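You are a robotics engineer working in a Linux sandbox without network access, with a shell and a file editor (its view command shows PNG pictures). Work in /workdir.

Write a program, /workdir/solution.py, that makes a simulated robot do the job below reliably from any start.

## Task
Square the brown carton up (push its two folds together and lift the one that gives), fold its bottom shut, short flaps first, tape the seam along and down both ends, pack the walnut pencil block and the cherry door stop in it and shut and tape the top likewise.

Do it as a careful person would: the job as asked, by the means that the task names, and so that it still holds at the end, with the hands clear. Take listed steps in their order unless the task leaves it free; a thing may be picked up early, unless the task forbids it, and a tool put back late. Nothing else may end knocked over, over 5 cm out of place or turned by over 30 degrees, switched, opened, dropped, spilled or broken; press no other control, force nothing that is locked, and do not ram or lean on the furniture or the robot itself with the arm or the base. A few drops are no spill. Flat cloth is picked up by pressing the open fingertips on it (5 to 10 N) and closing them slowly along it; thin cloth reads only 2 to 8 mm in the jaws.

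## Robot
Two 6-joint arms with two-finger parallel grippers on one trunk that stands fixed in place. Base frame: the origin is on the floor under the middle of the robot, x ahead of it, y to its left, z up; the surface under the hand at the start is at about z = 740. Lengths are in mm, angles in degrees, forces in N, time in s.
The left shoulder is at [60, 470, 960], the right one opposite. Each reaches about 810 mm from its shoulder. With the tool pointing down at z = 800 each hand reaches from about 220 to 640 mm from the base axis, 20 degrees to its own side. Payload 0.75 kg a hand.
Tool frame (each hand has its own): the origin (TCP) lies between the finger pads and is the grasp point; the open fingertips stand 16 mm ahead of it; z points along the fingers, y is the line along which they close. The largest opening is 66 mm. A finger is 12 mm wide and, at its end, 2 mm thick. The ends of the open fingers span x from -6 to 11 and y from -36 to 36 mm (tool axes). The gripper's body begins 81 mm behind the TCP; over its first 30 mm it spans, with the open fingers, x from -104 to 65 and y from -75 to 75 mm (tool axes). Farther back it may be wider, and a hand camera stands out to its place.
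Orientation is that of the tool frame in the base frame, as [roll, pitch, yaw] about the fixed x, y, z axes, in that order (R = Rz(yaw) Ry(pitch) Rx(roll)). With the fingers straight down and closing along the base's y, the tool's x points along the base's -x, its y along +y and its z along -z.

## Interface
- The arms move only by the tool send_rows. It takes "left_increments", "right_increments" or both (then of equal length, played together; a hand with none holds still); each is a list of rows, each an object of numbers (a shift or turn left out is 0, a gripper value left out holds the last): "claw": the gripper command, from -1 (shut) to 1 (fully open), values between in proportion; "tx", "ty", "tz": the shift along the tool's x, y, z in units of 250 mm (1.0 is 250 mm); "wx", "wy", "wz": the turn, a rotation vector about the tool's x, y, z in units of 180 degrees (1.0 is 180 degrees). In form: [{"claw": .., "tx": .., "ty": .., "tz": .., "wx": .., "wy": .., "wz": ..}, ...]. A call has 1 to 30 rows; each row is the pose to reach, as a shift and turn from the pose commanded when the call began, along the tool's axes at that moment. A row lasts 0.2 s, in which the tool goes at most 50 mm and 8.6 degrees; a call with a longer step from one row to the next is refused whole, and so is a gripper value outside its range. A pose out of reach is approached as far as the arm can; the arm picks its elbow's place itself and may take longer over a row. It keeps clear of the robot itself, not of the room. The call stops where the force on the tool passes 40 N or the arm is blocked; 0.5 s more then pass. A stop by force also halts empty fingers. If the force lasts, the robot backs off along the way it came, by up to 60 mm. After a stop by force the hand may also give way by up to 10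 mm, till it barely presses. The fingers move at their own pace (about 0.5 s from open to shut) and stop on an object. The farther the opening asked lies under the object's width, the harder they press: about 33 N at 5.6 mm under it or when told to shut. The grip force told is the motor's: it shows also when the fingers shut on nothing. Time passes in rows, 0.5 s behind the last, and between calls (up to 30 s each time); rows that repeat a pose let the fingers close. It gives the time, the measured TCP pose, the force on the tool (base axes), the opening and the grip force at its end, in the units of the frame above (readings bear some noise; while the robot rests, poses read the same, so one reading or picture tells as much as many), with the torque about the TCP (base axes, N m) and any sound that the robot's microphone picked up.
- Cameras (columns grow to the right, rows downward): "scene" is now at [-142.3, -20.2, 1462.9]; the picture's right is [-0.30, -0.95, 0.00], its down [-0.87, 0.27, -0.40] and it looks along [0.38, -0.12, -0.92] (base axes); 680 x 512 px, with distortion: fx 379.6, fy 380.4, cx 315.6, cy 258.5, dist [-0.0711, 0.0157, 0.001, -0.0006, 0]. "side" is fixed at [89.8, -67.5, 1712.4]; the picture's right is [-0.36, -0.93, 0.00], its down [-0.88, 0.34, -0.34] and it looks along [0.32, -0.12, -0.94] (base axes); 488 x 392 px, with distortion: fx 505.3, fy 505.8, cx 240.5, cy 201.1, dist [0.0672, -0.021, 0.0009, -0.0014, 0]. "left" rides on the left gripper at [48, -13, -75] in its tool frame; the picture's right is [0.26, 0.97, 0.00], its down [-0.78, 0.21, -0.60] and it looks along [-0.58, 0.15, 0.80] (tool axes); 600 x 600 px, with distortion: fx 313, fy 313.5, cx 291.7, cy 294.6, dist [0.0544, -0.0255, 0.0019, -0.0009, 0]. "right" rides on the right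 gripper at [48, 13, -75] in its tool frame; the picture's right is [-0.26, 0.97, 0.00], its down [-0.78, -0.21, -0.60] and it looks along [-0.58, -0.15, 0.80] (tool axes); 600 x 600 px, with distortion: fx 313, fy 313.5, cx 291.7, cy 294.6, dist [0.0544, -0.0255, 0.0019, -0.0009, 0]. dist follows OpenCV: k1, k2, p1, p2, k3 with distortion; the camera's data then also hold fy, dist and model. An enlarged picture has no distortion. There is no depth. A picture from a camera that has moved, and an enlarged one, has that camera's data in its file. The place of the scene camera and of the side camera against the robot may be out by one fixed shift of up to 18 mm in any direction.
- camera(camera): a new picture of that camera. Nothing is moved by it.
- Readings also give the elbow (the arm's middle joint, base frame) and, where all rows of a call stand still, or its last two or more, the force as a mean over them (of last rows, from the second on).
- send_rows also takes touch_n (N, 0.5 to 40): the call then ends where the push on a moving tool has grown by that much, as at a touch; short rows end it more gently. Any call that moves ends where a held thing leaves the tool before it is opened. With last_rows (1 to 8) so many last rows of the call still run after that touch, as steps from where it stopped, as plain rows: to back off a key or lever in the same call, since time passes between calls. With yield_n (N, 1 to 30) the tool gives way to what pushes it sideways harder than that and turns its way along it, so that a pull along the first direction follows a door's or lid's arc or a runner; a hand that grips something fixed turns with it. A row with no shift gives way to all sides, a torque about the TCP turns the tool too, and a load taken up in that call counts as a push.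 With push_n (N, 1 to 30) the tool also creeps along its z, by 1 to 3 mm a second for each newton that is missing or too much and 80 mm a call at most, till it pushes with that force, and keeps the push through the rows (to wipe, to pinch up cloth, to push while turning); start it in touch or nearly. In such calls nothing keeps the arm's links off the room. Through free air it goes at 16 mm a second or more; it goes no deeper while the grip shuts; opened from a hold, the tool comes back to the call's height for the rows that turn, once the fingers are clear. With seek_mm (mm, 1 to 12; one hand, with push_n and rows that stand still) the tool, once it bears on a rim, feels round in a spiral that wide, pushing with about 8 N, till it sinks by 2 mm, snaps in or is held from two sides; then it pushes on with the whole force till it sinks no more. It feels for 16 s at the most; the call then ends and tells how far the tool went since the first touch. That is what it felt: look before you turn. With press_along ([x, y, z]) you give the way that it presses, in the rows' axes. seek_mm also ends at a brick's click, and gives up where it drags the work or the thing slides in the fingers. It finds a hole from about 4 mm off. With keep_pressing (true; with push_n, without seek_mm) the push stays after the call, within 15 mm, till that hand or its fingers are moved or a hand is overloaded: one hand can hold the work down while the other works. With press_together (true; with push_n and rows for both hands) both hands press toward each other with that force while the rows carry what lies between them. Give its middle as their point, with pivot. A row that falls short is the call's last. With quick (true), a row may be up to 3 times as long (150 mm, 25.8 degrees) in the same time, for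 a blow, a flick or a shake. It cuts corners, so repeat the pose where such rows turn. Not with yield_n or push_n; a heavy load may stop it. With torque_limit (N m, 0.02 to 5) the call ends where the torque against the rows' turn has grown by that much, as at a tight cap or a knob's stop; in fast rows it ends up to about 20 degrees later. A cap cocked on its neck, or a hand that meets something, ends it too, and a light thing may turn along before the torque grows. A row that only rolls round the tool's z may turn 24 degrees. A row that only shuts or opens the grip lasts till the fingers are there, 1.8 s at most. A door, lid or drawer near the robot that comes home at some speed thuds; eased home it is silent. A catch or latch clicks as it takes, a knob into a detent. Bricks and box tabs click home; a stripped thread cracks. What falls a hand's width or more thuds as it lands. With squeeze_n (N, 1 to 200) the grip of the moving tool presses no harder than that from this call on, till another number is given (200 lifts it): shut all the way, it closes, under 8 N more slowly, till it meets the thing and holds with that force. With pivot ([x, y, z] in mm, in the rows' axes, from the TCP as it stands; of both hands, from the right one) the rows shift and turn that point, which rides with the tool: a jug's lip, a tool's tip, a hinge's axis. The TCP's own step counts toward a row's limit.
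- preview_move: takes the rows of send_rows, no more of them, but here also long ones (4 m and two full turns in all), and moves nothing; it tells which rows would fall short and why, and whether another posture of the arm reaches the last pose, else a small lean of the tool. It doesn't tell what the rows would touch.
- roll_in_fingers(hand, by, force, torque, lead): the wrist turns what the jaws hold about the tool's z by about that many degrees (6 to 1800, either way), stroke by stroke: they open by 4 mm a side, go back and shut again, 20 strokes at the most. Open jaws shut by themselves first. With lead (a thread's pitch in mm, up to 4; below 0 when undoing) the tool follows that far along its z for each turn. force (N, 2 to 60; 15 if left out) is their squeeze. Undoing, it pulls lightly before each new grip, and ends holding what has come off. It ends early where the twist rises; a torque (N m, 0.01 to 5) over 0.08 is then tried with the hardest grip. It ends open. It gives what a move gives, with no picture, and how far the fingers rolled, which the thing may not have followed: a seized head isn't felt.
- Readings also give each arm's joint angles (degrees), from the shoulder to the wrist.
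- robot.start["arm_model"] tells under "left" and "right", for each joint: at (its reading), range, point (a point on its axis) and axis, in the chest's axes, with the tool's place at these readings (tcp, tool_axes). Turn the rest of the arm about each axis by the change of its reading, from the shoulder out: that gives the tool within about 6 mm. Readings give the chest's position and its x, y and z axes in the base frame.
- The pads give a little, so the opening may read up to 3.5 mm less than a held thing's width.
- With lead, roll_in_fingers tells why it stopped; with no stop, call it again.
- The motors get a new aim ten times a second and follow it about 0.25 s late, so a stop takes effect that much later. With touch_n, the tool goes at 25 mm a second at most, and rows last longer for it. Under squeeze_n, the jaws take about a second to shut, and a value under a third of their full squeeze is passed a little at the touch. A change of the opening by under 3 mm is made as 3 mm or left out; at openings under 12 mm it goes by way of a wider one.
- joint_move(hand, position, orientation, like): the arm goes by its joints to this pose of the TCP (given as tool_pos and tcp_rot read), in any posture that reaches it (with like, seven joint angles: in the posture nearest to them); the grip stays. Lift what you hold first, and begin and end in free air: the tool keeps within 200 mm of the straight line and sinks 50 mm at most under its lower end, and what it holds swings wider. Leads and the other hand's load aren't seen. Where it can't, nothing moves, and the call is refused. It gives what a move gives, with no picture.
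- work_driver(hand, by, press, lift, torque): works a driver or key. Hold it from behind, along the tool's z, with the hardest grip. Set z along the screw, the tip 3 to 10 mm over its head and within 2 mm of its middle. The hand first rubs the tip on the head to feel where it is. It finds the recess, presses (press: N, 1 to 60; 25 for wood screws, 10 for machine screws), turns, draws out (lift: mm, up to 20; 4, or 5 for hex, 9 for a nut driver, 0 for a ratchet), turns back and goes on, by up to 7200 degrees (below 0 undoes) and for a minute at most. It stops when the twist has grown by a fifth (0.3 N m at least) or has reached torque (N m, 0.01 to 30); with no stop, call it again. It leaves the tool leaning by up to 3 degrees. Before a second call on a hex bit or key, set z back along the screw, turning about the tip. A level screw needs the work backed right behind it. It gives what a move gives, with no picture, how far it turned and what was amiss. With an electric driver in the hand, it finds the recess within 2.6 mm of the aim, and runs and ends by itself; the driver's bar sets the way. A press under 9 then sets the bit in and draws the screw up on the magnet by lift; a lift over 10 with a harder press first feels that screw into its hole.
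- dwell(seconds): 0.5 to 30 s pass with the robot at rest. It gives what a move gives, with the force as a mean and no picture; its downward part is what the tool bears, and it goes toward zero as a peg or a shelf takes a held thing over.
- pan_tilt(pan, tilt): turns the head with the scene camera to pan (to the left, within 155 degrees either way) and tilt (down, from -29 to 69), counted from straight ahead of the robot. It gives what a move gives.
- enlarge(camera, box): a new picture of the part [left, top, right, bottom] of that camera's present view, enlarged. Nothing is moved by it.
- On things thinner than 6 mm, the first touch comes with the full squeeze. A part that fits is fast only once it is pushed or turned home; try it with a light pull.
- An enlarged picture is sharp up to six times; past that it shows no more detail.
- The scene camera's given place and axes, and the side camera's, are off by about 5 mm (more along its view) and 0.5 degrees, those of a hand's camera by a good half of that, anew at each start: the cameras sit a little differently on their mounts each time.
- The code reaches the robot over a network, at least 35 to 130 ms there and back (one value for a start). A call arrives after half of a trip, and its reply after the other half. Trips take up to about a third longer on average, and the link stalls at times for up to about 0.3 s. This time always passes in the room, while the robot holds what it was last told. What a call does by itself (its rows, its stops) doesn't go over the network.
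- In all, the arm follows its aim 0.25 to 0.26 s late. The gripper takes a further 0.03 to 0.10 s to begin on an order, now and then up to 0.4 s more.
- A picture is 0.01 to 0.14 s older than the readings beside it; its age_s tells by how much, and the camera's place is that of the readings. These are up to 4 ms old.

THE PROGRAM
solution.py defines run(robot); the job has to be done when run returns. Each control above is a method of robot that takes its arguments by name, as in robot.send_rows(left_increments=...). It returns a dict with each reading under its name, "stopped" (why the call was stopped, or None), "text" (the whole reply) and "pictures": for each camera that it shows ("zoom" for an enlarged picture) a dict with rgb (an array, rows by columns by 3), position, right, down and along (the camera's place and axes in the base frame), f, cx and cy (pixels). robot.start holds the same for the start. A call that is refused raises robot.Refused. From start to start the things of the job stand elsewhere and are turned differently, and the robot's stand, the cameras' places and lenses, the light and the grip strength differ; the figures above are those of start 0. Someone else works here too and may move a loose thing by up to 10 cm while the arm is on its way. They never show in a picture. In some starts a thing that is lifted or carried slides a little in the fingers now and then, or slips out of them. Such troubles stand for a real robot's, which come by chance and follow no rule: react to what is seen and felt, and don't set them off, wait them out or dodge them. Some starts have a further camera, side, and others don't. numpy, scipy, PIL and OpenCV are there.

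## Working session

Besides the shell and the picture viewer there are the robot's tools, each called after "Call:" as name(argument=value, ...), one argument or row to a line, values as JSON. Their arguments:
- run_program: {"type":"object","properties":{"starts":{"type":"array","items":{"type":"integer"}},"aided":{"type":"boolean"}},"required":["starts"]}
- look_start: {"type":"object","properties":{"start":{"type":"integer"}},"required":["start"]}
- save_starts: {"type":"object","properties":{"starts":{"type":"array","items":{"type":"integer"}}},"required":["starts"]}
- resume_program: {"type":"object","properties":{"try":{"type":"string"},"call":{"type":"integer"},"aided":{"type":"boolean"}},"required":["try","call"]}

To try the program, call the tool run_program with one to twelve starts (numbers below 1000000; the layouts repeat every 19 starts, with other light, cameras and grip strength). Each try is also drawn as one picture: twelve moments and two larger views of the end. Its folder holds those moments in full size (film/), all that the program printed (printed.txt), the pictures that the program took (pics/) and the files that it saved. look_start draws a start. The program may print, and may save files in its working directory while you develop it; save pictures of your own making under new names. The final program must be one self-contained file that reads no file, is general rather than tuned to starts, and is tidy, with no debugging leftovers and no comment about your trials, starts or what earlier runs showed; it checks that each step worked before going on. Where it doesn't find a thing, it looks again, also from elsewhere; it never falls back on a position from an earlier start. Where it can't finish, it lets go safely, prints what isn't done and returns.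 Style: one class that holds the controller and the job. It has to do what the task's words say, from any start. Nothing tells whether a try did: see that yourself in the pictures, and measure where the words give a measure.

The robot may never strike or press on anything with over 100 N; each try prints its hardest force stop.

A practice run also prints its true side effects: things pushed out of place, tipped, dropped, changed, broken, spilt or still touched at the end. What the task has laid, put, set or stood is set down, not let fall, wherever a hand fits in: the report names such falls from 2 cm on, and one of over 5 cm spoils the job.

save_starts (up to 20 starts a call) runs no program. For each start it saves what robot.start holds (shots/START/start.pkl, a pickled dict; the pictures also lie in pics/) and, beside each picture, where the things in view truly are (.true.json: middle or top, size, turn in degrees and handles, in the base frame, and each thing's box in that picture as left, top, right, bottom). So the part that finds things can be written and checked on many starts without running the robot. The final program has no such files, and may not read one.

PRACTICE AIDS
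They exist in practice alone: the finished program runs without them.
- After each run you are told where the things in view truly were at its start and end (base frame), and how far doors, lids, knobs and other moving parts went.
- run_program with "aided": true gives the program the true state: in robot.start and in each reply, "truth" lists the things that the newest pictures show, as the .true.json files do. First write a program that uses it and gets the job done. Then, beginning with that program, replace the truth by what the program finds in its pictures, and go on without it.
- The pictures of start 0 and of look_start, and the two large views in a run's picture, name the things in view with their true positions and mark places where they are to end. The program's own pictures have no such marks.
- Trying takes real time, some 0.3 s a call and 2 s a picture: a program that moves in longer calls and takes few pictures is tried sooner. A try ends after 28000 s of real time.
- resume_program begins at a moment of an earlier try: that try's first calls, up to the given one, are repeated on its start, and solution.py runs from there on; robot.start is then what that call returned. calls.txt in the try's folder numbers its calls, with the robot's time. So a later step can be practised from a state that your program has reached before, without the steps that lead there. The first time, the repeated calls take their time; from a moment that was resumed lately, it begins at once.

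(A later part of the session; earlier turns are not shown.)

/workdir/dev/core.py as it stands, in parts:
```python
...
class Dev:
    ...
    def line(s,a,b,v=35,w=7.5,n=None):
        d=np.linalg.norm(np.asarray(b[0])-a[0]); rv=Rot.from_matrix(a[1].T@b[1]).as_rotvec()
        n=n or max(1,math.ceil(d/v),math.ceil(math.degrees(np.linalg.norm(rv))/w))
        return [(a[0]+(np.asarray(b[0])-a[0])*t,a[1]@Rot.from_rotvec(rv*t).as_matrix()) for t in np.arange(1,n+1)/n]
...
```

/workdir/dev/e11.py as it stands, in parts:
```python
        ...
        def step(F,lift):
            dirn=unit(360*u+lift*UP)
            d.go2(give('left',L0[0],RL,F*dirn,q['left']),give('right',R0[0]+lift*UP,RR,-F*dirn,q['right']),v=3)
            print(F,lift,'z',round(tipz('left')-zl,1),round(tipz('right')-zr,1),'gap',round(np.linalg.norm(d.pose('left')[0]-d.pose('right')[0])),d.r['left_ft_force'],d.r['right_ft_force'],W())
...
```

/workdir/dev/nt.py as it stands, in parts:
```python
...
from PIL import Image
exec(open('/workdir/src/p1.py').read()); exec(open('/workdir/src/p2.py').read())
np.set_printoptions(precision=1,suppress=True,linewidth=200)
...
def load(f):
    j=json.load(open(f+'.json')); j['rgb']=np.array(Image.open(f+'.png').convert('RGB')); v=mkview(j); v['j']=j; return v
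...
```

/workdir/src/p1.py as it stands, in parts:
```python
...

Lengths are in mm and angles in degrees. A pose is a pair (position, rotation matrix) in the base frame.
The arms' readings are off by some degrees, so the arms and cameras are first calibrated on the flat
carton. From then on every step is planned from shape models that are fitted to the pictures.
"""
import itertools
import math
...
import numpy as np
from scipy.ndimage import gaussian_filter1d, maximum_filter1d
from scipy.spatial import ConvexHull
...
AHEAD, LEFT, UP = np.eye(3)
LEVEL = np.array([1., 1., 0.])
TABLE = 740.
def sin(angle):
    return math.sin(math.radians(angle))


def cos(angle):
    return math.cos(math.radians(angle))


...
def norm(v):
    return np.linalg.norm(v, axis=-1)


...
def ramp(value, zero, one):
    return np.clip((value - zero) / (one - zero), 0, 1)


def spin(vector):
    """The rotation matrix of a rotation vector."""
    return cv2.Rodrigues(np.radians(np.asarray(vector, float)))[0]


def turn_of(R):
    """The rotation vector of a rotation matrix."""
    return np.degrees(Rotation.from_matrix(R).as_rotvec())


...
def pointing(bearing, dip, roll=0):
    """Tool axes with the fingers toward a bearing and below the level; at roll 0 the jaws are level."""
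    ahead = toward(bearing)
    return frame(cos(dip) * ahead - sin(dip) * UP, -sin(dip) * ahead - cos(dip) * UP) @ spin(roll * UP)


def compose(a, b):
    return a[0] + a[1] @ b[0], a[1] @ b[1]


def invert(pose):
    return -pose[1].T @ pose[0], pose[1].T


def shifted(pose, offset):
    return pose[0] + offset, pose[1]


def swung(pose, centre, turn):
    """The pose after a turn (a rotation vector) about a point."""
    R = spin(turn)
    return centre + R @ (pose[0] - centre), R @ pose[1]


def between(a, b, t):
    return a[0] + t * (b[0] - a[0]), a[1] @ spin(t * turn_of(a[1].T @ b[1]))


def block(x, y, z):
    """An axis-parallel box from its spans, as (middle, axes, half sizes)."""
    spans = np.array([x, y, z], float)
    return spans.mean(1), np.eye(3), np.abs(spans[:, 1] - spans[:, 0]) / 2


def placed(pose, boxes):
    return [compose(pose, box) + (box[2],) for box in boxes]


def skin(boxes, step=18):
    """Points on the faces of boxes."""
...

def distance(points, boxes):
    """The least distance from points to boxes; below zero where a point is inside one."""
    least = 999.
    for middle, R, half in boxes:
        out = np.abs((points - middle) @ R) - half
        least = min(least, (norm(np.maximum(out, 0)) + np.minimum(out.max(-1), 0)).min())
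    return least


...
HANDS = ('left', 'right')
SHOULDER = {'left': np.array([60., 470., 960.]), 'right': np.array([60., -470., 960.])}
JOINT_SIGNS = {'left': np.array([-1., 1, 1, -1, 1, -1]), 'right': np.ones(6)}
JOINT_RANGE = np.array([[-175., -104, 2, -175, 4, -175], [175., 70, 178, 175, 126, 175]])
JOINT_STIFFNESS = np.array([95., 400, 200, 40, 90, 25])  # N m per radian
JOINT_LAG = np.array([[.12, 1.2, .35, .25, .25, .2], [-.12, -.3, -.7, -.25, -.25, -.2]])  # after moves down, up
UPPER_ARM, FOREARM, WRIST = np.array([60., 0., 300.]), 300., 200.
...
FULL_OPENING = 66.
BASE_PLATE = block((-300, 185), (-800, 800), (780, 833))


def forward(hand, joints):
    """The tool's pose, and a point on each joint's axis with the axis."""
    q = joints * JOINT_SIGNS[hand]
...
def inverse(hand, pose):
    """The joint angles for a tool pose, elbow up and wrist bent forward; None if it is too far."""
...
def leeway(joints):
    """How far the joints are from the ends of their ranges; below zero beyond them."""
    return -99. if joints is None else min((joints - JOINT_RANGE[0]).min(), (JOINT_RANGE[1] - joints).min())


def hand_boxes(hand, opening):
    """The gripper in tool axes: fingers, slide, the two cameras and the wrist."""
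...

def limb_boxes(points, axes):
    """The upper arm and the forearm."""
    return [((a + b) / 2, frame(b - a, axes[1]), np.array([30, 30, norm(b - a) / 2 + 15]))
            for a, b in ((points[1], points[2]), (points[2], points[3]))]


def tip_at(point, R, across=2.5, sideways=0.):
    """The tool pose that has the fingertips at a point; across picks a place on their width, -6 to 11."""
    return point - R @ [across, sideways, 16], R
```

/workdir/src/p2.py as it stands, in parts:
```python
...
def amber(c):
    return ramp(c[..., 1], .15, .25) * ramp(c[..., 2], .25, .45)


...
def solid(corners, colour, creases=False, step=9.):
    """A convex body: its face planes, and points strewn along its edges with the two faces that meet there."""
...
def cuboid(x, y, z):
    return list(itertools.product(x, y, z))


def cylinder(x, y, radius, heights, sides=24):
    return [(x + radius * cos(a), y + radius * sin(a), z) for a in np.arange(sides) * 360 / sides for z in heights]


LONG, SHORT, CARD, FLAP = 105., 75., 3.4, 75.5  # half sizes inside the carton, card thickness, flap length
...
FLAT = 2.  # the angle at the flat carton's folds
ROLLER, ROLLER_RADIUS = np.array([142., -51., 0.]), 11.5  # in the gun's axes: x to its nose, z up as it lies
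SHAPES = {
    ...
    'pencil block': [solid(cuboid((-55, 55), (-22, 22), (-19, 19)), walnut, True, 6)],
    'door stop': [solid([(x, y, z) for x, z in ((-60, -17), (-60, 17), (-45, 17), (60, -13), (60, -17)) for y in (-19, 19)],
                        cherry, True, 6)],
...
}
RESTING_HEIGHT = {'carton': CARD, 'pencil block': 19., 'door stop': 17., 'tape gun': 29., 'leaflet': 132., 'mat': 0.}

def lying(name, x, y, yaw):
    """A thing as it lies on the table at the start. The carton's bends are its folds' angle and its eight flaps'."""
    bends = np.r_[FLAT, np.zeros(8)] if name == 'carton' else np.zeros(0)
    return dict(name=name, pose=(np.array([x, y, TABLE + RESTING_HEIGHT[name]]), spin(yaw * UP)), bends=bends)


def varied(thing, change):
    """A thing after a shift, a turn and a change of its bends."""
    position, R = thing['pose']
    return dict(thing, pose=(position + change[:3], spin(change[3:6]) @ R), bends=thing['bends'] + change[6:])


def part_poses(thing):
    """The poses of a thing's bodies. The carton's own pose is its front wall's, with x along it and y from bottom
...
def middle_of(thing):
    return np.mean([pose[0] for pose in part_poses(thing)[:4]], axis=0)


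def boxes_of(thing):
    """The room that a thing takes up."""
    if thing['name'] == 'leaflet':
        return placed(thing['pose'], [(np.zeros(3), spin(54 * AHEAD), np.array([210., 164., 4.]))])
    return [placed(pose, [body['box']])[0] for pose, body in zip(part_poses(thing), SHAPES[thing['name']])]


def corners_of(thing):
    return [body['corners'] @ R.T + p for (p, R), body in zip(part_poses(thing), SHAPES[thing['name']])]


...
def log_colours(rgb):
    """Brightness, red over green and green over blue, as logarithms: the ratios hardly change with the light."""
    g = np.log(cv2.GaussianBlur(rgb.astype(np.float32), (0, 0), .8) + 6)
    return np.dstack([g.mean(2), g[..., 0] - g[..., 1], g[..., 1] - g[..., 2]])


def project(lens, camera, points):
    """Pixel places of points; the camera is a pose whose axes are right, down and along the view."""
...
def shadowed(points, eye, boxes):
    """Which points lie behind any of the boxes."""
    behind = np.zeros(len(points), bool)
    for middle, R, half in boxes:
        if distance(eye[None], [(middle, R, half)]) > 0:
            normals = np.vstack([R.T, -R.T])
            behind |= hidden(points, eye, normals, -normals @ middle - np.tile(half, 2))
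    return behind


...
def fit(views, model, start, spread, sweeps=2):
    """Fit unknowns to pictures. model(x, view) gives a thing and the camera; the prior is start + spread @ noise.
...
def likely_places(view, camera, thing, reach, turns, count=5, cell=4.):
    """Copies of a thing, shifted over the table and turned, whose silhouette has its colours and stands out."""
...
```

View /tmp/m.png

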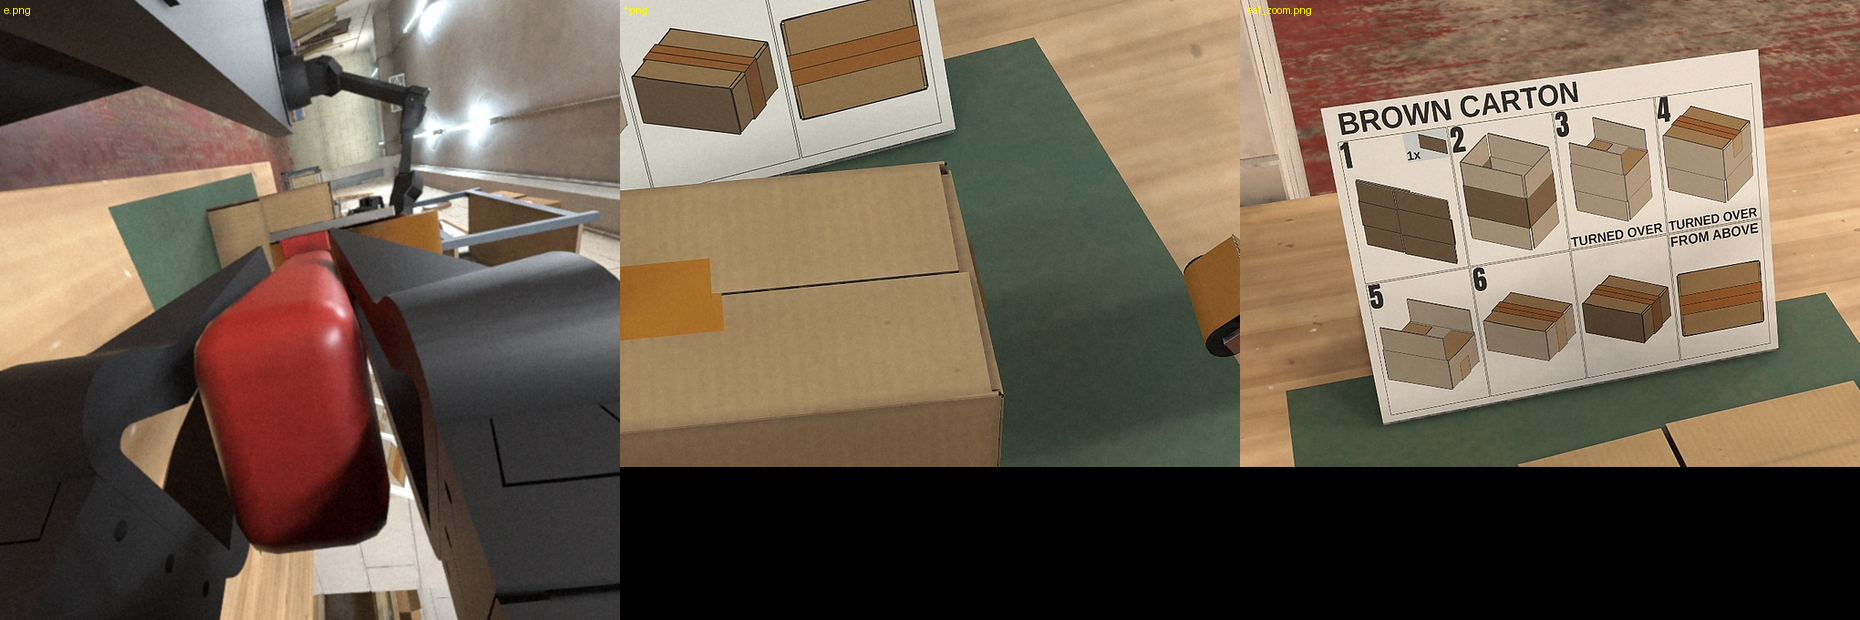

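```bash
cd /workdir/src; python3 - <<'E'
s=open('p1.py').read()
s=s.replace('''def distance(points, boxes):
    """The least distance from points to boxes; below zero where a point is inside one."""
    least = 999.
    for middle, R, half in boxes:
        out = np.abs((points - middle) @ R) - half
        least = min(least, (norm(np.maximum(out, 0)) + np.minimum(out.max(-1), 0)).min())
    return least
''','''def distance(clouds, boxes, limit=60.):
    """For each cloud of points, its distance to the nearest box, up to a limit; below zero if it is in one."""
    clouds = np.asarray(clouds)
    least, low, high = np.full(len(clouds), limit), clouds.min(1), clouds.max(1)
    for middle, R, half in boxes:
        extent = np.abs(R) @ half + limit
        near = ((low < middle + extent) & (high > middle - extent)).all(1)
        if near.any():
            out = np.abs((clouds[near] - middle) @ R) - half
            least[near] = np.minimum(least[near], (norm(np.maximum(out, 0)) + np.minimum(out.max(-1), 0)).min(1))
    return least
''')
s=s.replace("[[-175., -104, 2, -175, 4, -175]","[[-175., -104, 24, -175, 4, -175]")
s=s.replace("JOINT_LAG = np.array([[.12, 1.2, .35, .25, .25, .2], [-.12, -.3, -.7, -.25, -.25, -.2]])  # after moves down, up","JOINT_LAG = np.array([[.13, 1.45, .35, .25, .2, .15], [-.13, -.35, -.45, -.25, -.2, -.25]])  # falling, rising")
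s=s.replace("BASE_PLATE = block((-300, 185), (-800, 800), (780, 833))","""BASE_PLATE = block((-300, 185), (-800, 800), (780, 833))
TABLE_TOP = block((150, 1200), (-1200, 1200), (TABLE - 200, TABLE))
# What the readings may be off by: for each arm its joints, its base, and its camera's place and axes; then the head's
ERROR_SIZES = np.array(([1, 1, 1, 3, 3, 3] + [6] * 3 + [3] * 3 + [.4] * 3) * 2 + [11] * 3 + [.5] * 3)
ERRORS_OF = {'left': slice(0, 15), 'right': slice(15, 30), 'scene': slice(30, 36)}""")
s=s.replace('''def limb_boxes(''','''@functools.lru_cache(None)
def hand_skin(hand, opening):
    return skin(hand_boxes(hand, opening))


def limb_boxes(''').replace("import itertools","import functools\nimport itertools")
open('p1.py','w').write(s)
s=open('p2.py').read()
s=s.replace("ramp(c[..., 1], .15, .25) * ramp(c[..., 2], .25, .45)","ramp(c[..., 1], .12, .22) * ramp(c[..., 2], .2, .35)")
s=s.replace("np.array([142., -51., 0.]), 11.5","np.array([141., -50., 0.]), 11.")
a=s.index("    'door stop': [solid"); b=s.index("RESTING_HEIGHT")
s=s[:a]+'''    'door stop': [solid([(x, y, z) for x, z in ((-60, -17), (-60, 17), (-47, 17), (60, -14), (60, -17)) for y in (-19, 19)],
                        cherry, True, 6)],
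    'tape gun': [solid([c for x, y, z in (((-152, -25), 7.5, 13.5), ((-149, -28), 10.5, 13.5), ((-149, -28), 7.5, 16.5))
                        for c in cuboid(x, (-17.7 - y, -17.7 + y), (-z, z))], red, False, 6),
                 solid(cylinder(36, 9.6, 52.5, (-24.5, 24.5)), amber, True),
                 solid(cylinder(36, 9.6, 36, (-25.5, 25.5)), red),
                 solid(cylinder(*ROLLER[:2], ROLLER_RADIUS, (-25, 25), 12), black)],
    'leaflet': [solid([(x, y + d, z) for x in (-210, 210) for y, z in ((-76, -132), (76, 132)) for d in (0, 2)],
                      white, False, 20)],
    'mat': [solid(cuboid((-299, 299), (-225, 225), (-.5, 0)), green, False, 25)],
}
'''+s[b:]
s=s.replace("'tape gun': 29.","'tape gun': 26.3").replace("spin(54 * AHEAD), np.array([210., 164., 4.])","spin(60 * AHEAD), np.array([210., 153., 4.])")
s=s.replace("if distance(eye[None], [(middle, R, half)]) > 0:","if (np.abs((eye - middle) @ R) > half).any():")
s=s.replace('''def boxes_of(thing):''','''def grounded(thing):
    """The thing as it rests on the table, with one of its axes upright."""
    R = thing['pose'][1]
    upright = R[:, np.abs(R[2]).argmax()]
    thing = dict(thing, pose=swung(thing['pose'], middle_of(thing), np.degrees(np.cross(upright * np.sign(upright[2]), UP))))
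    return dict(thing, pose=shifted(thing['pose'], (TABLE - np.vstack(corners_of(thing))[:, 2].min()) * UP))


def mouth(carton):
    """The standing carton's upper flaps by side: each one's place in bends, its hinge's middle and outward normal."""
    first, poses, flaps = 8 if carton['pose'][1][2, 1] > 0 else 4, part_poses(carton), {}
    for k in range(4):
        normal = poses[k][1][:, 2]
        side = ('far' if normal[0] > 0 else 'near') if k < 2 else ('left' if normal[1] > 0 else 'right')
        flaps[side] = dict(index=first + k - 3, hinge=poses[first + k][0], out=normal, angle=carton['bends'][first + k - 3])
    return flaps


def on_flap(flap, angle, reach, off=0.):
    """For a flap folded in by an angle: a point so far from its hinge and off its outer face, the way from
    the hinge to its edge, and its outer face's normal."""
    edgeward, normal = cos(angle) * UP - sin(angle) * flap['out'], cos(angle) * flap['out'] + sin(angle) * UP
    return flap['hinge'] + reach * edgeward + (CARD / 2 + off) * normal, edgeward, normal


def boxes_of(thing):''')
open('p2.py','w').write(s)
E
cat > p3.py <<'E'
# ---------------------------------------------------------------- the controller and the job

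PARKED = {'left': tip_at(np.array([330., 330., 1000.]), pointing(-40, 70)),
          'right': tip_at(np.array([330., -600., 1000.]), pointing(0, 85))}
CLEARANCE = 22.
# Where to search for each thing: the middle and usual yaw, how far from it, and the turns to try
SEARCH = {'mat': ((480, -150, -90), (200, 300), range(-8, 9, 4)),
          'leaflet': ((700, -150, -90), (200, 300), range(-36, 37, 6)),
          'carton': ((400, -180, -90), (240, 400), range(-72, 73, 6)),
          'tape gun': ((430, -500, 0), (240, 320), range(-80, 81, 8)),
          'pencil block': ((440, 50, 0), (260, 480), range(0, 180, 12)),
          'door stop': ((440, 50, 0), (260, 480), range(0, 360, 12))}
LEAST_MATCH = {'mat': .25, 'leaflet': .4, 'carton': .5, 'tape gun': .42, 'pencil block': .55, 'door stop': .55}
ITEMS = ('pencil block', 'door stop')


class CartonPacker:
    """Moves the two arms, keeps track of the things, and does the job step by step."""

    def __init__(self, robot):
        self.robot, self.reading, self.sounds = robot, robot.start, ''
        self.errors, self.errors_cov = np.zeros(len(ERROR_SIZES)), np.diag(ERROR_SIZES ** 2)
        self.things, self.overview, self.gun_home = {}, None, None
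        self.opening = {hand: float(robot.start[hand + '_gripper_width']) for hand in HANDS}
        self.held = dict.fromkeys(HANDS)  # a thing's name and its pose in tool axes
        self.sent, self.goal, self.lean, self.trim, self.push = {}, {}, {}, {}, {}
        self.start_afresh()

    # ------------------------------------------------------------ readings

    def call(self, control, **arguments):
        reply = getattr(self.robot, control)(**arguments)
        if 'left_tool_pos' in reply:
            self.reading = reply
        self.sounds += ' '.join(line for line in reply.get('text', '').splitlines() if line.startswith('heard'))
        for hand in HANDS:
            if self.held[hand]:
                name, pose = self.held[hand]
                self.things[name] = dict(self.things[name], pose=compose(self.pose(hand), pose))
        return reply

    def joints(self, hand):
        return np.delete(np.array(self.reading[hand + '_joint angles'], float), 2)

    def width(self, hand):
        return self.reading[hand + '_gripper_width']

    def arm(self, hand, joints, errors=None):
        """Where the tool and the joints truly are at these joint readings."""
        error = (self.errors if errors is None else errors)[ERRORS_OF[hand]]
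        pose, points, axes = forward(hand, joints + error[:6])
        return shifted(pose, error[6:9]), points + error[6:9], axes

    def pose(self, hand):
        return self.arm(hand, self.joints(hand))[0]

    def joints_for(self, hand, pose):
        """The joint readings at which the tool truly has this pose; None if it is too far."""
        error = self.errors[ERRORS_OF[hand]]
        joints = inverse(hand, shifted(pose, -error[6:9]))
        return None if joints is None else joints - error[:6]

    def start_afresh(self):
        """Take the present poses as the commanded ones, as the robot does at the start and after a stop."""
        for hand in HANDS:
            R = Rotation.from_euler('xyz', self.reading[hand + '_tcp_rot'], degrees=True).as_matrix()
            self.sent[hand] = np.array(self.reading[hand + '_tool_pos'], float), R
            self.goal[hand] = self.joints(hand)
            self.lean[hand], self.trim[hand], self.push[hand] = np.zeros(6), np.zeros(6), np.zeros(3)

    def aim(self, hand):
        return self.arm(hand, self.goal[hand])[0]

    # ------------------------------------------------------------ moving

    def commands(self, hand, track, push):
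        """The poses to command so that the soft, rubbing joints follow a track while the tool's push goes over
        to the given one."""
        poses, before = [], self.push[hand]
        for k, joints in enumerate(track):
            self.lean[hand] = np.clip(self.lean[hand] + (joints - self.goal[hand]) / .15, -1, 1)
            self.goal[hand], self.push[hand] = joints, before + (push - before) * (k + 1) / len(track)
            pose, points, axes = self.arm(hand, joints)
            falling, rising = JOINT_LAG.copy()
            falling[1] *= ((points[2] + 1.5 * points[3] - 2.5 * points[0]) @ np.cross(axes[1], UP)) / 1000
            lag = falling + (rising - falling) * (self.lean[hand] + 1) / 2
            holds_gun = self.held[hand] and self.held[hand][0] == 'tape gun'
            contact = compose(pose, self.held[hand][1]) if holds_gun else pose
            contact = contact[0] + contact[1] @ (ROLLER if holds_gun else [0, 0, 16])
            torques = np.cross(axes, contact - points) @ self.push[hand] / 1000
            order = joints - lag + self.trim[hand] + np.degrees(torques / JOINT_STIFFNESS)
            poses.append(forward(hand, np.clip(order, JOINT_RANGE[0] - [0, 0, 6, 0, 0, 0], JOINT_RANGE[1]))[0])
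        return poses

    def follow(self, tracks, push=None, opening=None):
        """Play joint tracks of one or both hands. push and opening are given by hand; both last beyond the call."""
        count, orders = max(map(len, tracks.values())), {}
        self.opening.update(opening or {})
        for hand, track in tracks.items():
            track = track + track[-1:] * (count - len(track))
            orders[hand] = [self.sent[hand]] + self.commands(hand, track, (push or {}).get(hand, self.push[hand]))
        rows = {hand: [] for hand in tracks}
        for k in range(count):
            parts = max(self.steps(*poses[k:k + 2], 45, 8) for poses in orders.values())
            for hand, poses in orders.items():
                rows[hand] += [between(*poses[k:k + 2], (j + 1) / parts) for j in range(parts)]
        for first in range(0, len(rows[hand]), 30):
            arguments = {hand + '_increments': self.increments(hand, poses[first:first + 30]) for hand, poses in rows.items()}
            stopped = self.call('send_rows', **arguments)['stopped']
            if stopped:
                self.start_afresh()
                raise RuntimeError('a move was stopped: ' + stopped)
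            self.sent.update({hand: poses[first:first + 30][-1] for hand, poses in rows.items()})

    def increments(self, hand, poses):
        rows, claw = [], 2 * self.opening[hand] / FULL_OPENING - 1
        for pose in poses:
            shift, R = compose(invert(self.sent[hand]), pose)
            values = np.r_[shift / 250, turn_of(R) / 180, np.clip(claw, -1, 1)].tolist()
            rows.append(dict(zip(('tx', 'ty', 'tz', 'wx', 'wy', 'wz', 'claw'), values)))
        return rows

    @staticmethod
    def steps(a, b, length, angle):
        return max(1, math.ceil(norm(b[0] - a[0]) / length), math.ceil(norm(turn_of(a[1].T @ b[1])) / angle))

    def tracks(self, ways, step):
        """Joint tracks along straight lines through each hand's poses, in step with each other; None if a hand
        can't follow its way."""
        tracks = {hand: [] for hand in ways}
        for k in range(max(map(len, ways.values())) - 1):
            legs = {hand: way[k:k + 2] for hand, way in ways.items() if k + 1 < len(way)}
            count = max(self.steps(*leg, step, min(6, step / 2)) for leg in legs.values())
            for hand, leg in legs.items():
                tracks[hand] += [self.joints_for(hand, between(*leg, (j + 1) / count)) for j in range(count)]
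        for track in tracks.values():
            if min(map(leeway, track)) < -1.5 or np.abs(np.diff(track, axis=0)).max(initial=0) > 60:
                return None
        return tracks

    def move(self, step=12, push=None, opening=None, **ways):
        """Move hands in straight lines to a pose, or through a list of poses; step is the way of a row."""
        ways = {hand: [self.aim(hand)] + (way if isinstance(way, list) else [way]) for hand, way in ways.items()}
        tracks = self.tracks(ways, step)
        if not tracks:
            raise RuntimeError('a move is out of reach')
        self.follow(tracks, push, opening)

    def nudge(self, step=12, push=None, **offsets):
        self.move(step, push, **{hand: shifted(self.aim(hand), offset) for hand, offset in offsets.items()})

    def bear(self, **pushes):
        """Change the force with which hands press, where they are."""
        self.follow({hand: [self.goal[hand]] * 3 for hand in pushes}, push=pushes)

    def grip(self, **openings):
        self.follow({hand: [self.goal[hand]] * 3 for hand in openings}, opening=openings)

    def settle(self, *hands):
        """In free air: take out what the joints still fall short of their goal."""
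        for _ in range(3):
            off = [hand for hand in hands if self.steps(self.pose(hand), self.aim(hand), 1.5, .7) > 1]
            if not off:
                return
            for hand in off:
                short = self.goal[hand] - self.joints(hand)
                lean = np.where(np.abs(short) > .12, np.sign(short), self.lean[hand])
                self.trim[hand] = np.clip(self.trim[hand] + short * np.where(lean == self.lean[hand], 1, .3), -4, 4)
                self.lean[hand] = lean
            self.follow({hand: [self.goal[hand]] for hand in off})

    # ------------------------------------------------------------ keeping clear

    def arm_boxes(self, hand):
        pose, points, axes = self.arm(hand, self.joints(hand))
        return placed(pose, hand_boxes(hand, self.width(hand))) + limb_boxes(points, axes)

    def thing_boxes(self, *spared):
        return [box for name, thing in self.things.items() if name not in spared + ('mat',) for box in boxes_of(thing)]

    def obstacles(self, hand, spared=()):
        """What a hand must keep clear of. Until the things are found, that is all the room they might take."""
        spared += (self.held[hand][0],) if self.held[hand] else ()
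        boxes = [BASE_PLATE] + self.thing_boxes(*spared)
        boxes += [] if 'table' in spared else [TABLE_TOP]
        boxes += [] if 'arm' in spared else self.arm_boxes(HANDS[hand == 'left'])
        if 'leaflet' not in self.things:
            boxes += [block((150, 900), (-900, 900), (TABLE, 840)), block((660, 900), (-550, 250), (TABLE, 1010))]
        return boxes

    def clearances(self, hand, track, boxes, opening=None):
        """How near the hand, what it holds and the forearm come to the boxes at each point of a track."""
        points = hand_skin(hand, round(self.opening[hand] if opening is None else opening))
        if self.held[hand]:
            name, pose = self.held[hand]
            points = np.vstack([points, skin(boxes_of(dict(self.things[name], pose=pose)))])
        arms = [self.arm(hand, joints) for joints in track]
        forearms = [np.linspace(arm[1][2], arm[1][3], 12) for arm in arms]
        return np.minimum(distance([points @ R.T + p for (p, R), _, _ in arms], boxes), distance(forearms, boxes, 100.) - 36)

    def ease(self, hand, way, spared=(), opening=None):
        """How well a hand can play a list of poses: 1 with room to spare in joints and space, 0 or less if not at all."""
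        tracks = self.tracks({hand: way[:1] + way}, 35)
        if not tracks:
            return -1.
        track = np.array(tracks[hand])
        room = self.clearances(hand, track, self.obstacles(hand, spared), opening).min()
        return min(1., min(map(leeway, track)) / 10, (track[:, 4].min() - 6) / 14, (room - 2) / 16)

    def choose(self, hand, ways, spared=(), opening=None):
        """The first of the ways that a hand plays with ease, else the easiest; None if it can play none."""
        best, chosen = 0., None
        for way in ways:
            ease = self.ease(hand, way, spared, opening)
            if ease > best + .05 * bool(chosen):
                best, chosen = ease, way
            if best > .94:
                break
        return chosen

    def detours(self, hand, start, end):
        """Lists of joint readings to go by: none at first, then ever bolder ones, back from and above both ends."""
        yield []
        rng = np.random.default_rng(0)
        for boldness in np.linspace(.3, 1.5, 400):
            vias = []
            for joints in (start, end):
                pose = self.arm(hand, joints)[0]
                offset = rng.uniform(0, 180) * UP - rng.uniform(0, 120) * pose[1][:, 2] + rng.normal(0, 50, 3) * LEVEL
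                via = self.joints_for(hand, shifted(pose, boldness * offset))
                if leeway(via) > 0 and rng.random() < .8:
                    vias.append(via)
            yield vias

    def travel(self, hand, pose, opening=None, exact=True):
        """Go to a pose through free air, around whatever is in the way."""
        start, end = self.goal[hand], self.joints_for(hand, pose)
        if leeway(end) < 0:
            raise RuntimeError('the %s hand cannot reach' % hand)
        boxes, opening = self.obstacles(hand), self.opening[hand] if opening is None else opening
        for vias in self.detours(hand, start, end):
            track = [start]
            for a, b in zip([start] + vias, vias + [end]):
                track += list(np.linspace(a, b, 2 + int(norm((b - a) * [10, 10, 8, 6, 6, 5]) / 28))[1:])
            gone = np.r_[0, np.cumsum(norm(np.diff([self.arm(hand, joints)[0][0] for joints in track], axis=0)))]
            room = self.clearances(hand, track, boxes, max(opening, self.opening[hand]))
            needed = np.minimum(room[0] + .15 * gone, room[-1] + .15 * (gone[-1] - gone)) - 3
            if (room >= np.minimum(needed, CLEARANCE)).all():
                break
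        else:
            raise RuntimeError('the %s hand finds no free way' % hand)
        self.trim[hand], self.push[hand] = np.zeros(6), np.zeros(3)
        self.follow({hand: track[1:-1] + [(track[-2] + 2 * end) / 3, end]}, opening={hand: opening})
        if exact:
            self.settle(hand)

    def park(self, *hands):
        for hand in hands or HANDS:
            if norm(self.aim(hand)[0] - PARKED[hand][0]) > 40:
                self.travel(hand, PARKED[hand], exact=False)

E
cat > p4.py <<'E'
    # ------------------------------------------------------------ looking

    def view(self, camera, thing=None):
        """Take a picture. The scene camera's is enlarged around the thing, if one is given."""
        if camera == 'scene' and thing:
            pixels = project(self.overview['lens'], self.camera_pose(self.overview), np.vstack(corners_of(thing)))
            size = np.array(self.overview['log'].shape[1::-1])
            half = size * np.clip(((np.ptp(pixels, axis=0) + 50) / size).max(), 1 / 5, 1) / 2
            centre = np.clip((pixels.min(0) + pixels.max(0)) / 2, half, size - half)
            box = np.rint(np.r_[centre - half, centre + half]).astype(int).tolist()
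            picture = self.call('enlarge', camera=camera, box=box)['pictures']['zoom']
        else:
            picture = self.call('camera', camera=camera)['pictures'][camera]
        U, _, V = np.linalg.svd(np.column_stack([picture['right'], picture['down'], picture['along']]))
        lens = (picture['f'], picture.get('fy', picture['f']), picture['cx'], picture['cy'], *picture.get('dist', [0] * 4)[:4])
        view = dict(camera=camera, log=log_colours(picture['rgb']), lens=lens, pose=(np.array(picture['position']), U @ V))
        view['screens'] = [BASE_PLATE] + self.thing_boxes(*[thing['name']] if thing else SEARCH)
        for hand in HANDS:
            view['screens'] += self.arm_boxes(hand)[:6 if hand == camera else None]
        if camera in HANDS:
            view['joints'] = self.joints(camera)
            view['pose'] = compose(invert(forward(camera, view['joints'])[0]), view['pose'])
        elif not thing:
            self.overview = view
        return view

    def camera_pose(self, view, errors=None):
        errors = self.errors if errors is None else errors
        error = errors[ERRORS_OF[view['camera']]][-6:]
        pose = view['pose'][0] + error[:3], spin(error[3:]) @ view['pose'][1]
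        return pose if view['camera'] == 'scene' else compose(self.arm(view['camera'], view['joints'], errors)[0], pose)

    def fitted(self, views, thing, spread):
        """The thing as it best fits the pictures, and how well. spread tells how it may differ from the guess."""
        views = [dict(view, seen_from=self.camera_pose(view)) for view in views]
        spread = np.diag(spread) if np.ndim(spread) == 1 else spread
        result = fit(views, lambda x, view: (varied(thing, x), view['seen_from']), np.zeros(len(spread)), spread)
        return varied(thing, result['x']), result['match']

    @staticmethod
    def slack(thing, shift=7., turn=3., lift=1., tilt=.3, folds=.3, flaps=.5):
        """A spread for a fit. flaps counts for the carton's upper flaps, if it stands."""
        spread = [shift, shift, lift, tilt, tilt, turn]
        if thing['name'] == 'carton':
            top_up = thing['pose'][1][2, 1]
            spread += [folds] + [flaps if top_up < .7 else .5] * 4 + [flaps if top_up > -.7 else .5] * 4
        return np.array(spread)

    def see(self, name, cameras=('scene',), resting=True, **slack):
        """Look at a thing where it is expected, and note how it is; tells whether it was there."""
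        guess = grounded(self.things[name]) if resting else self.things[name]
        thing, match = self.fitted([self.view(camera, guess) for camera in cameras], guess, self.slack(guess, **slack))
        if match >= LEAST_MATCH[name]:
            self.things[name] = thing
        return match >= LEAST_MATCH[name]

    def search(self, guesses, reach, turns, view, **slack):
        """Search a picture for a thing around guesses of it; tells whether it was found."""
        name, slack = guesses[0]['name'], dict(slack, shift=9., turn=5., lift=2.)
        view = dict(view, screens=view['screens'] + self.thing_boxes(name))
        tried = [self.fitted([view], place, self.slack(place, **slack)) for guess in guesses
                 for place in likely_places(view, self.camera_pose(view), guess, reach, turns)]
        thing, match = max(tried, key=lambda found: found[1])
        if match >= LEAST_MATCH[name]:
            self.things[name] = thing
        return match >= LEAST_MATCH[name]

    def find(self, name, **slack):
        """Find a thing that rests on the table: where it was, near there, anywhere, and with the arms out of the way."""
        for attempt in range(3):
            if name in self.things and self.see(name, **slack):
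                return self.things[name]
            view = self.view('scene')
            if name in self.things:
                found = self.search([grounded(self.things[name])], (150, 150), range(-48, 49, 8), view, **slack)
            if (name not in self.things or not found) and (name != 'carton' or name not in self.things):
                place, reach, turns = SEARCH[name]
                self.search([lying(name, *place)], reach, turns, view, **slack)
            if name in self.things and self.see(name, **slack):
                return self.things[name]
            self.stand_aside(attempt)
        raise RuntimeError('the %s is not to be seen' % name)

    def stand_aside(self, attempt):
        """Take the free hands out of the head's view, to another place each time."""
        for hand in HANDS:
            if not self.held[hand] and not self.push[hand].any():
                self.travel(hand, shifted(PARKED[hand], attempt * (np.sign(SHOULDER[hand][1]) * 110 * LEFT + 40 * UP)), exact=False)

    def still_there(self, name, tolerance=5., **slack):
        """Look again just before touching a thing; fail if it was moved meanwhile."""
        before = self.things[name]
        if not self.see(name, **slack) or self.steps(before['pose'], self.things[name]['pose'], tolerance, tolerance) > 1:
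            raise RuntimeError('the %s is no longer where it was' % name)

    def calibrate(self, count):
        """Find the errors of the arms' readings and of the cameras from views of the flat carton."""
        carton, size = self.find('carton'), len(self.errors)
        views = [self.view('scene', carton)]
        for hand in HANDS:
            for bearing, dip, roll in CALIBRATION_VIEWS[hand][:count]:
                R, side = pointing(bearing, dip, roll), np.sign(SHOULDER[hand][1])
                way = self.choose(hand, ([tip_at(middle_of(carton) + side * aside * LEFT - far * R[:, 2], R)]
                                         for aside in (40, 110, 180) for far in (150, 200, 260, 330)
                                         if far * sin(dip) > 105), opening=FULL_OPENING)
                if way:
                    self.travel(hand, way[0], FULL_OPENING, exact=False)
                    views.append(self.view(hand, carton))
            self.park(hand)
            self.still_there('carton', 2.5)

        def model(x, view):
            camera, wobble = self.camera_pose(view, x[:size]), x[size + 15:]
            return varied(carton, x[size:size + 15]), (camera[0] + wobble[:3], spin(wobble[3:]) @ camera[1])

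        start = np.r_[self.errors, np.zeros(21)]
        prior = block_diag(np.linalg.cholesky(self.errors_cov), np.diag(self.slack(carton, 25., 2., 0., 0., .2, 0.)), np.zeros((6, 6)))
        x, cov, good = start, prior @ prior.T, []
        for view in views:
            sizes, modes = np.linalg.eigh(cov[:-6, :-6])
            spread = block_diag(modes * np.sqrt(np.where(sizes > 1e-6, sizes, 0)), np.diag([1.] * 3 + [.2] * 3))
            result = fit([view], model, np.r_[x[:-6], np.zeros(6)], spread, 3)
            if result['match'] > LEAST_MATCH['carton']:
                x, cov = result['x'], result['cov']
                good.append(view)
        if min(sum(view['camera'] == hand for view in good) for hand in HANDS) < count // 2 - 1:
            raise RuntimeError('too few good views of the carton')
        self.errors, self.errors_cov = x[:size], cov[:size, :size]
        self.things['carton'] = varied(carton, x[size:size + 15])

E
python3 - <<'E'
s=open('/workdir/src/p1.py').read()
s=s.replace("from scipy.ndimage","from scipy.linalg import block_diag\nfrom scipy.ndimage"); open('/workdir/src/p1.py','w').write(s)
s=open('/workdir/src/p3.py').read()
s=s.replace("ITEMS = (","""# Bearing, dip and roll of the hands for the calibration; they span the postures of the job
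CALIBRATION_VIEWS = {'left': [(-70, 55, 0), (-80, 58, -85), (-105, 38, 0), (-70, 55, 70),
                              (-50, 75, 0), (-95, 30, -50), (-115, 55, 20), (-85, 42, 30)],
                     'right': [(0, 88, 0), (75, 55, 0), (90, 35, -80), (30, 50, 70),
                               (115, 55, 0), (50, 40, 0), (90, 70, -90), (65, 45, -90)]}
ITEMS = (""")
open('/workdir/src/p3.py','w').write(s)
E
python3 - <<'E'
import pickle,numpy as np
for n in range(19):
    r=pickle.load(open(f'/workdir/shots/{n}/start.pkl','rb')); print(n,r['left_tool_pos'],r['right_tool_pos'],r['left_joint angles'][3],r['right_joint angles'][3],end=' | ')
E
```

```text
0 [351.4, 9.6, 986.8] [297.2, -346.0, 978.3] 34.4 121.3 | 1 [409.4, 558.8, 933.8] [372.8, -401.2, 1029.5] 107.2 103.4 | 2 [420.3, 230.5, 992.7] [328.9, -125.5, 1010.7] 82.0 77.7 | 3 [277.9, 78.2, 1058.8] [355.9, -217.9, 972.5] 64.4 96.6 | 4 [388.9, 617.5, 937.4] [449.6, -378.7, 982.0] 106.9 92.4 | 5 [419.6, 251.3, 1008.9] [334.0, -113.3, 1033.3] 82.7 69.6 | 6 [398.6, 592.6, 936.0] [348.1, -336.8, 1023.6] 107.1 105.0 | 7 [323.3, 141.7, 1001.7] [315.1, -159.0, 1059.4] 83.9 78.7 | 8 [336.8, 106.1, 1037.0] [312.7, -164.0, 1066.7] 66.3 78.7 | 9 [446.0, 377.5, 1009.0] [343.4, -79.4, 1021.8] 89.2 60.0 | 10 [336.6, 104.9, 977.3] [359.4, -212.1, 1042.2] 76.8 84.1 | 11 [336.7, 705.5, 1061.6] [267.1, -109.8, 1076.0] 87.5 71.4 | 12 [350.5, 35.3, 988.1] [414.5, -354.7, 998.2] 48.7 96.7 | 13 [375.4, 181.9, 1000.9] [336.6, -105.1, 992.1] 82.2 74.4 | 14 [334.3, 112.3, 1000.7] [367.8, -197.0, 1029.3] 75.1 82.0 | 15 [280.4, 66.2, 1065.4] [325.6, -134.6, 990.0] 58.5 83.9 | 16 [396.7, 597.5, 935.4] [306.5, -368.5, 1031.6] 107.2 113.1 | 17 [422.1, 760.6, 1005.5] [363.6, -204.1, 991.9] 70.0 90.1 | 18 [346.0, 62.3, 970.5] [344.4, -236.9, 1047.4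] 63.6 89.8 | 
```

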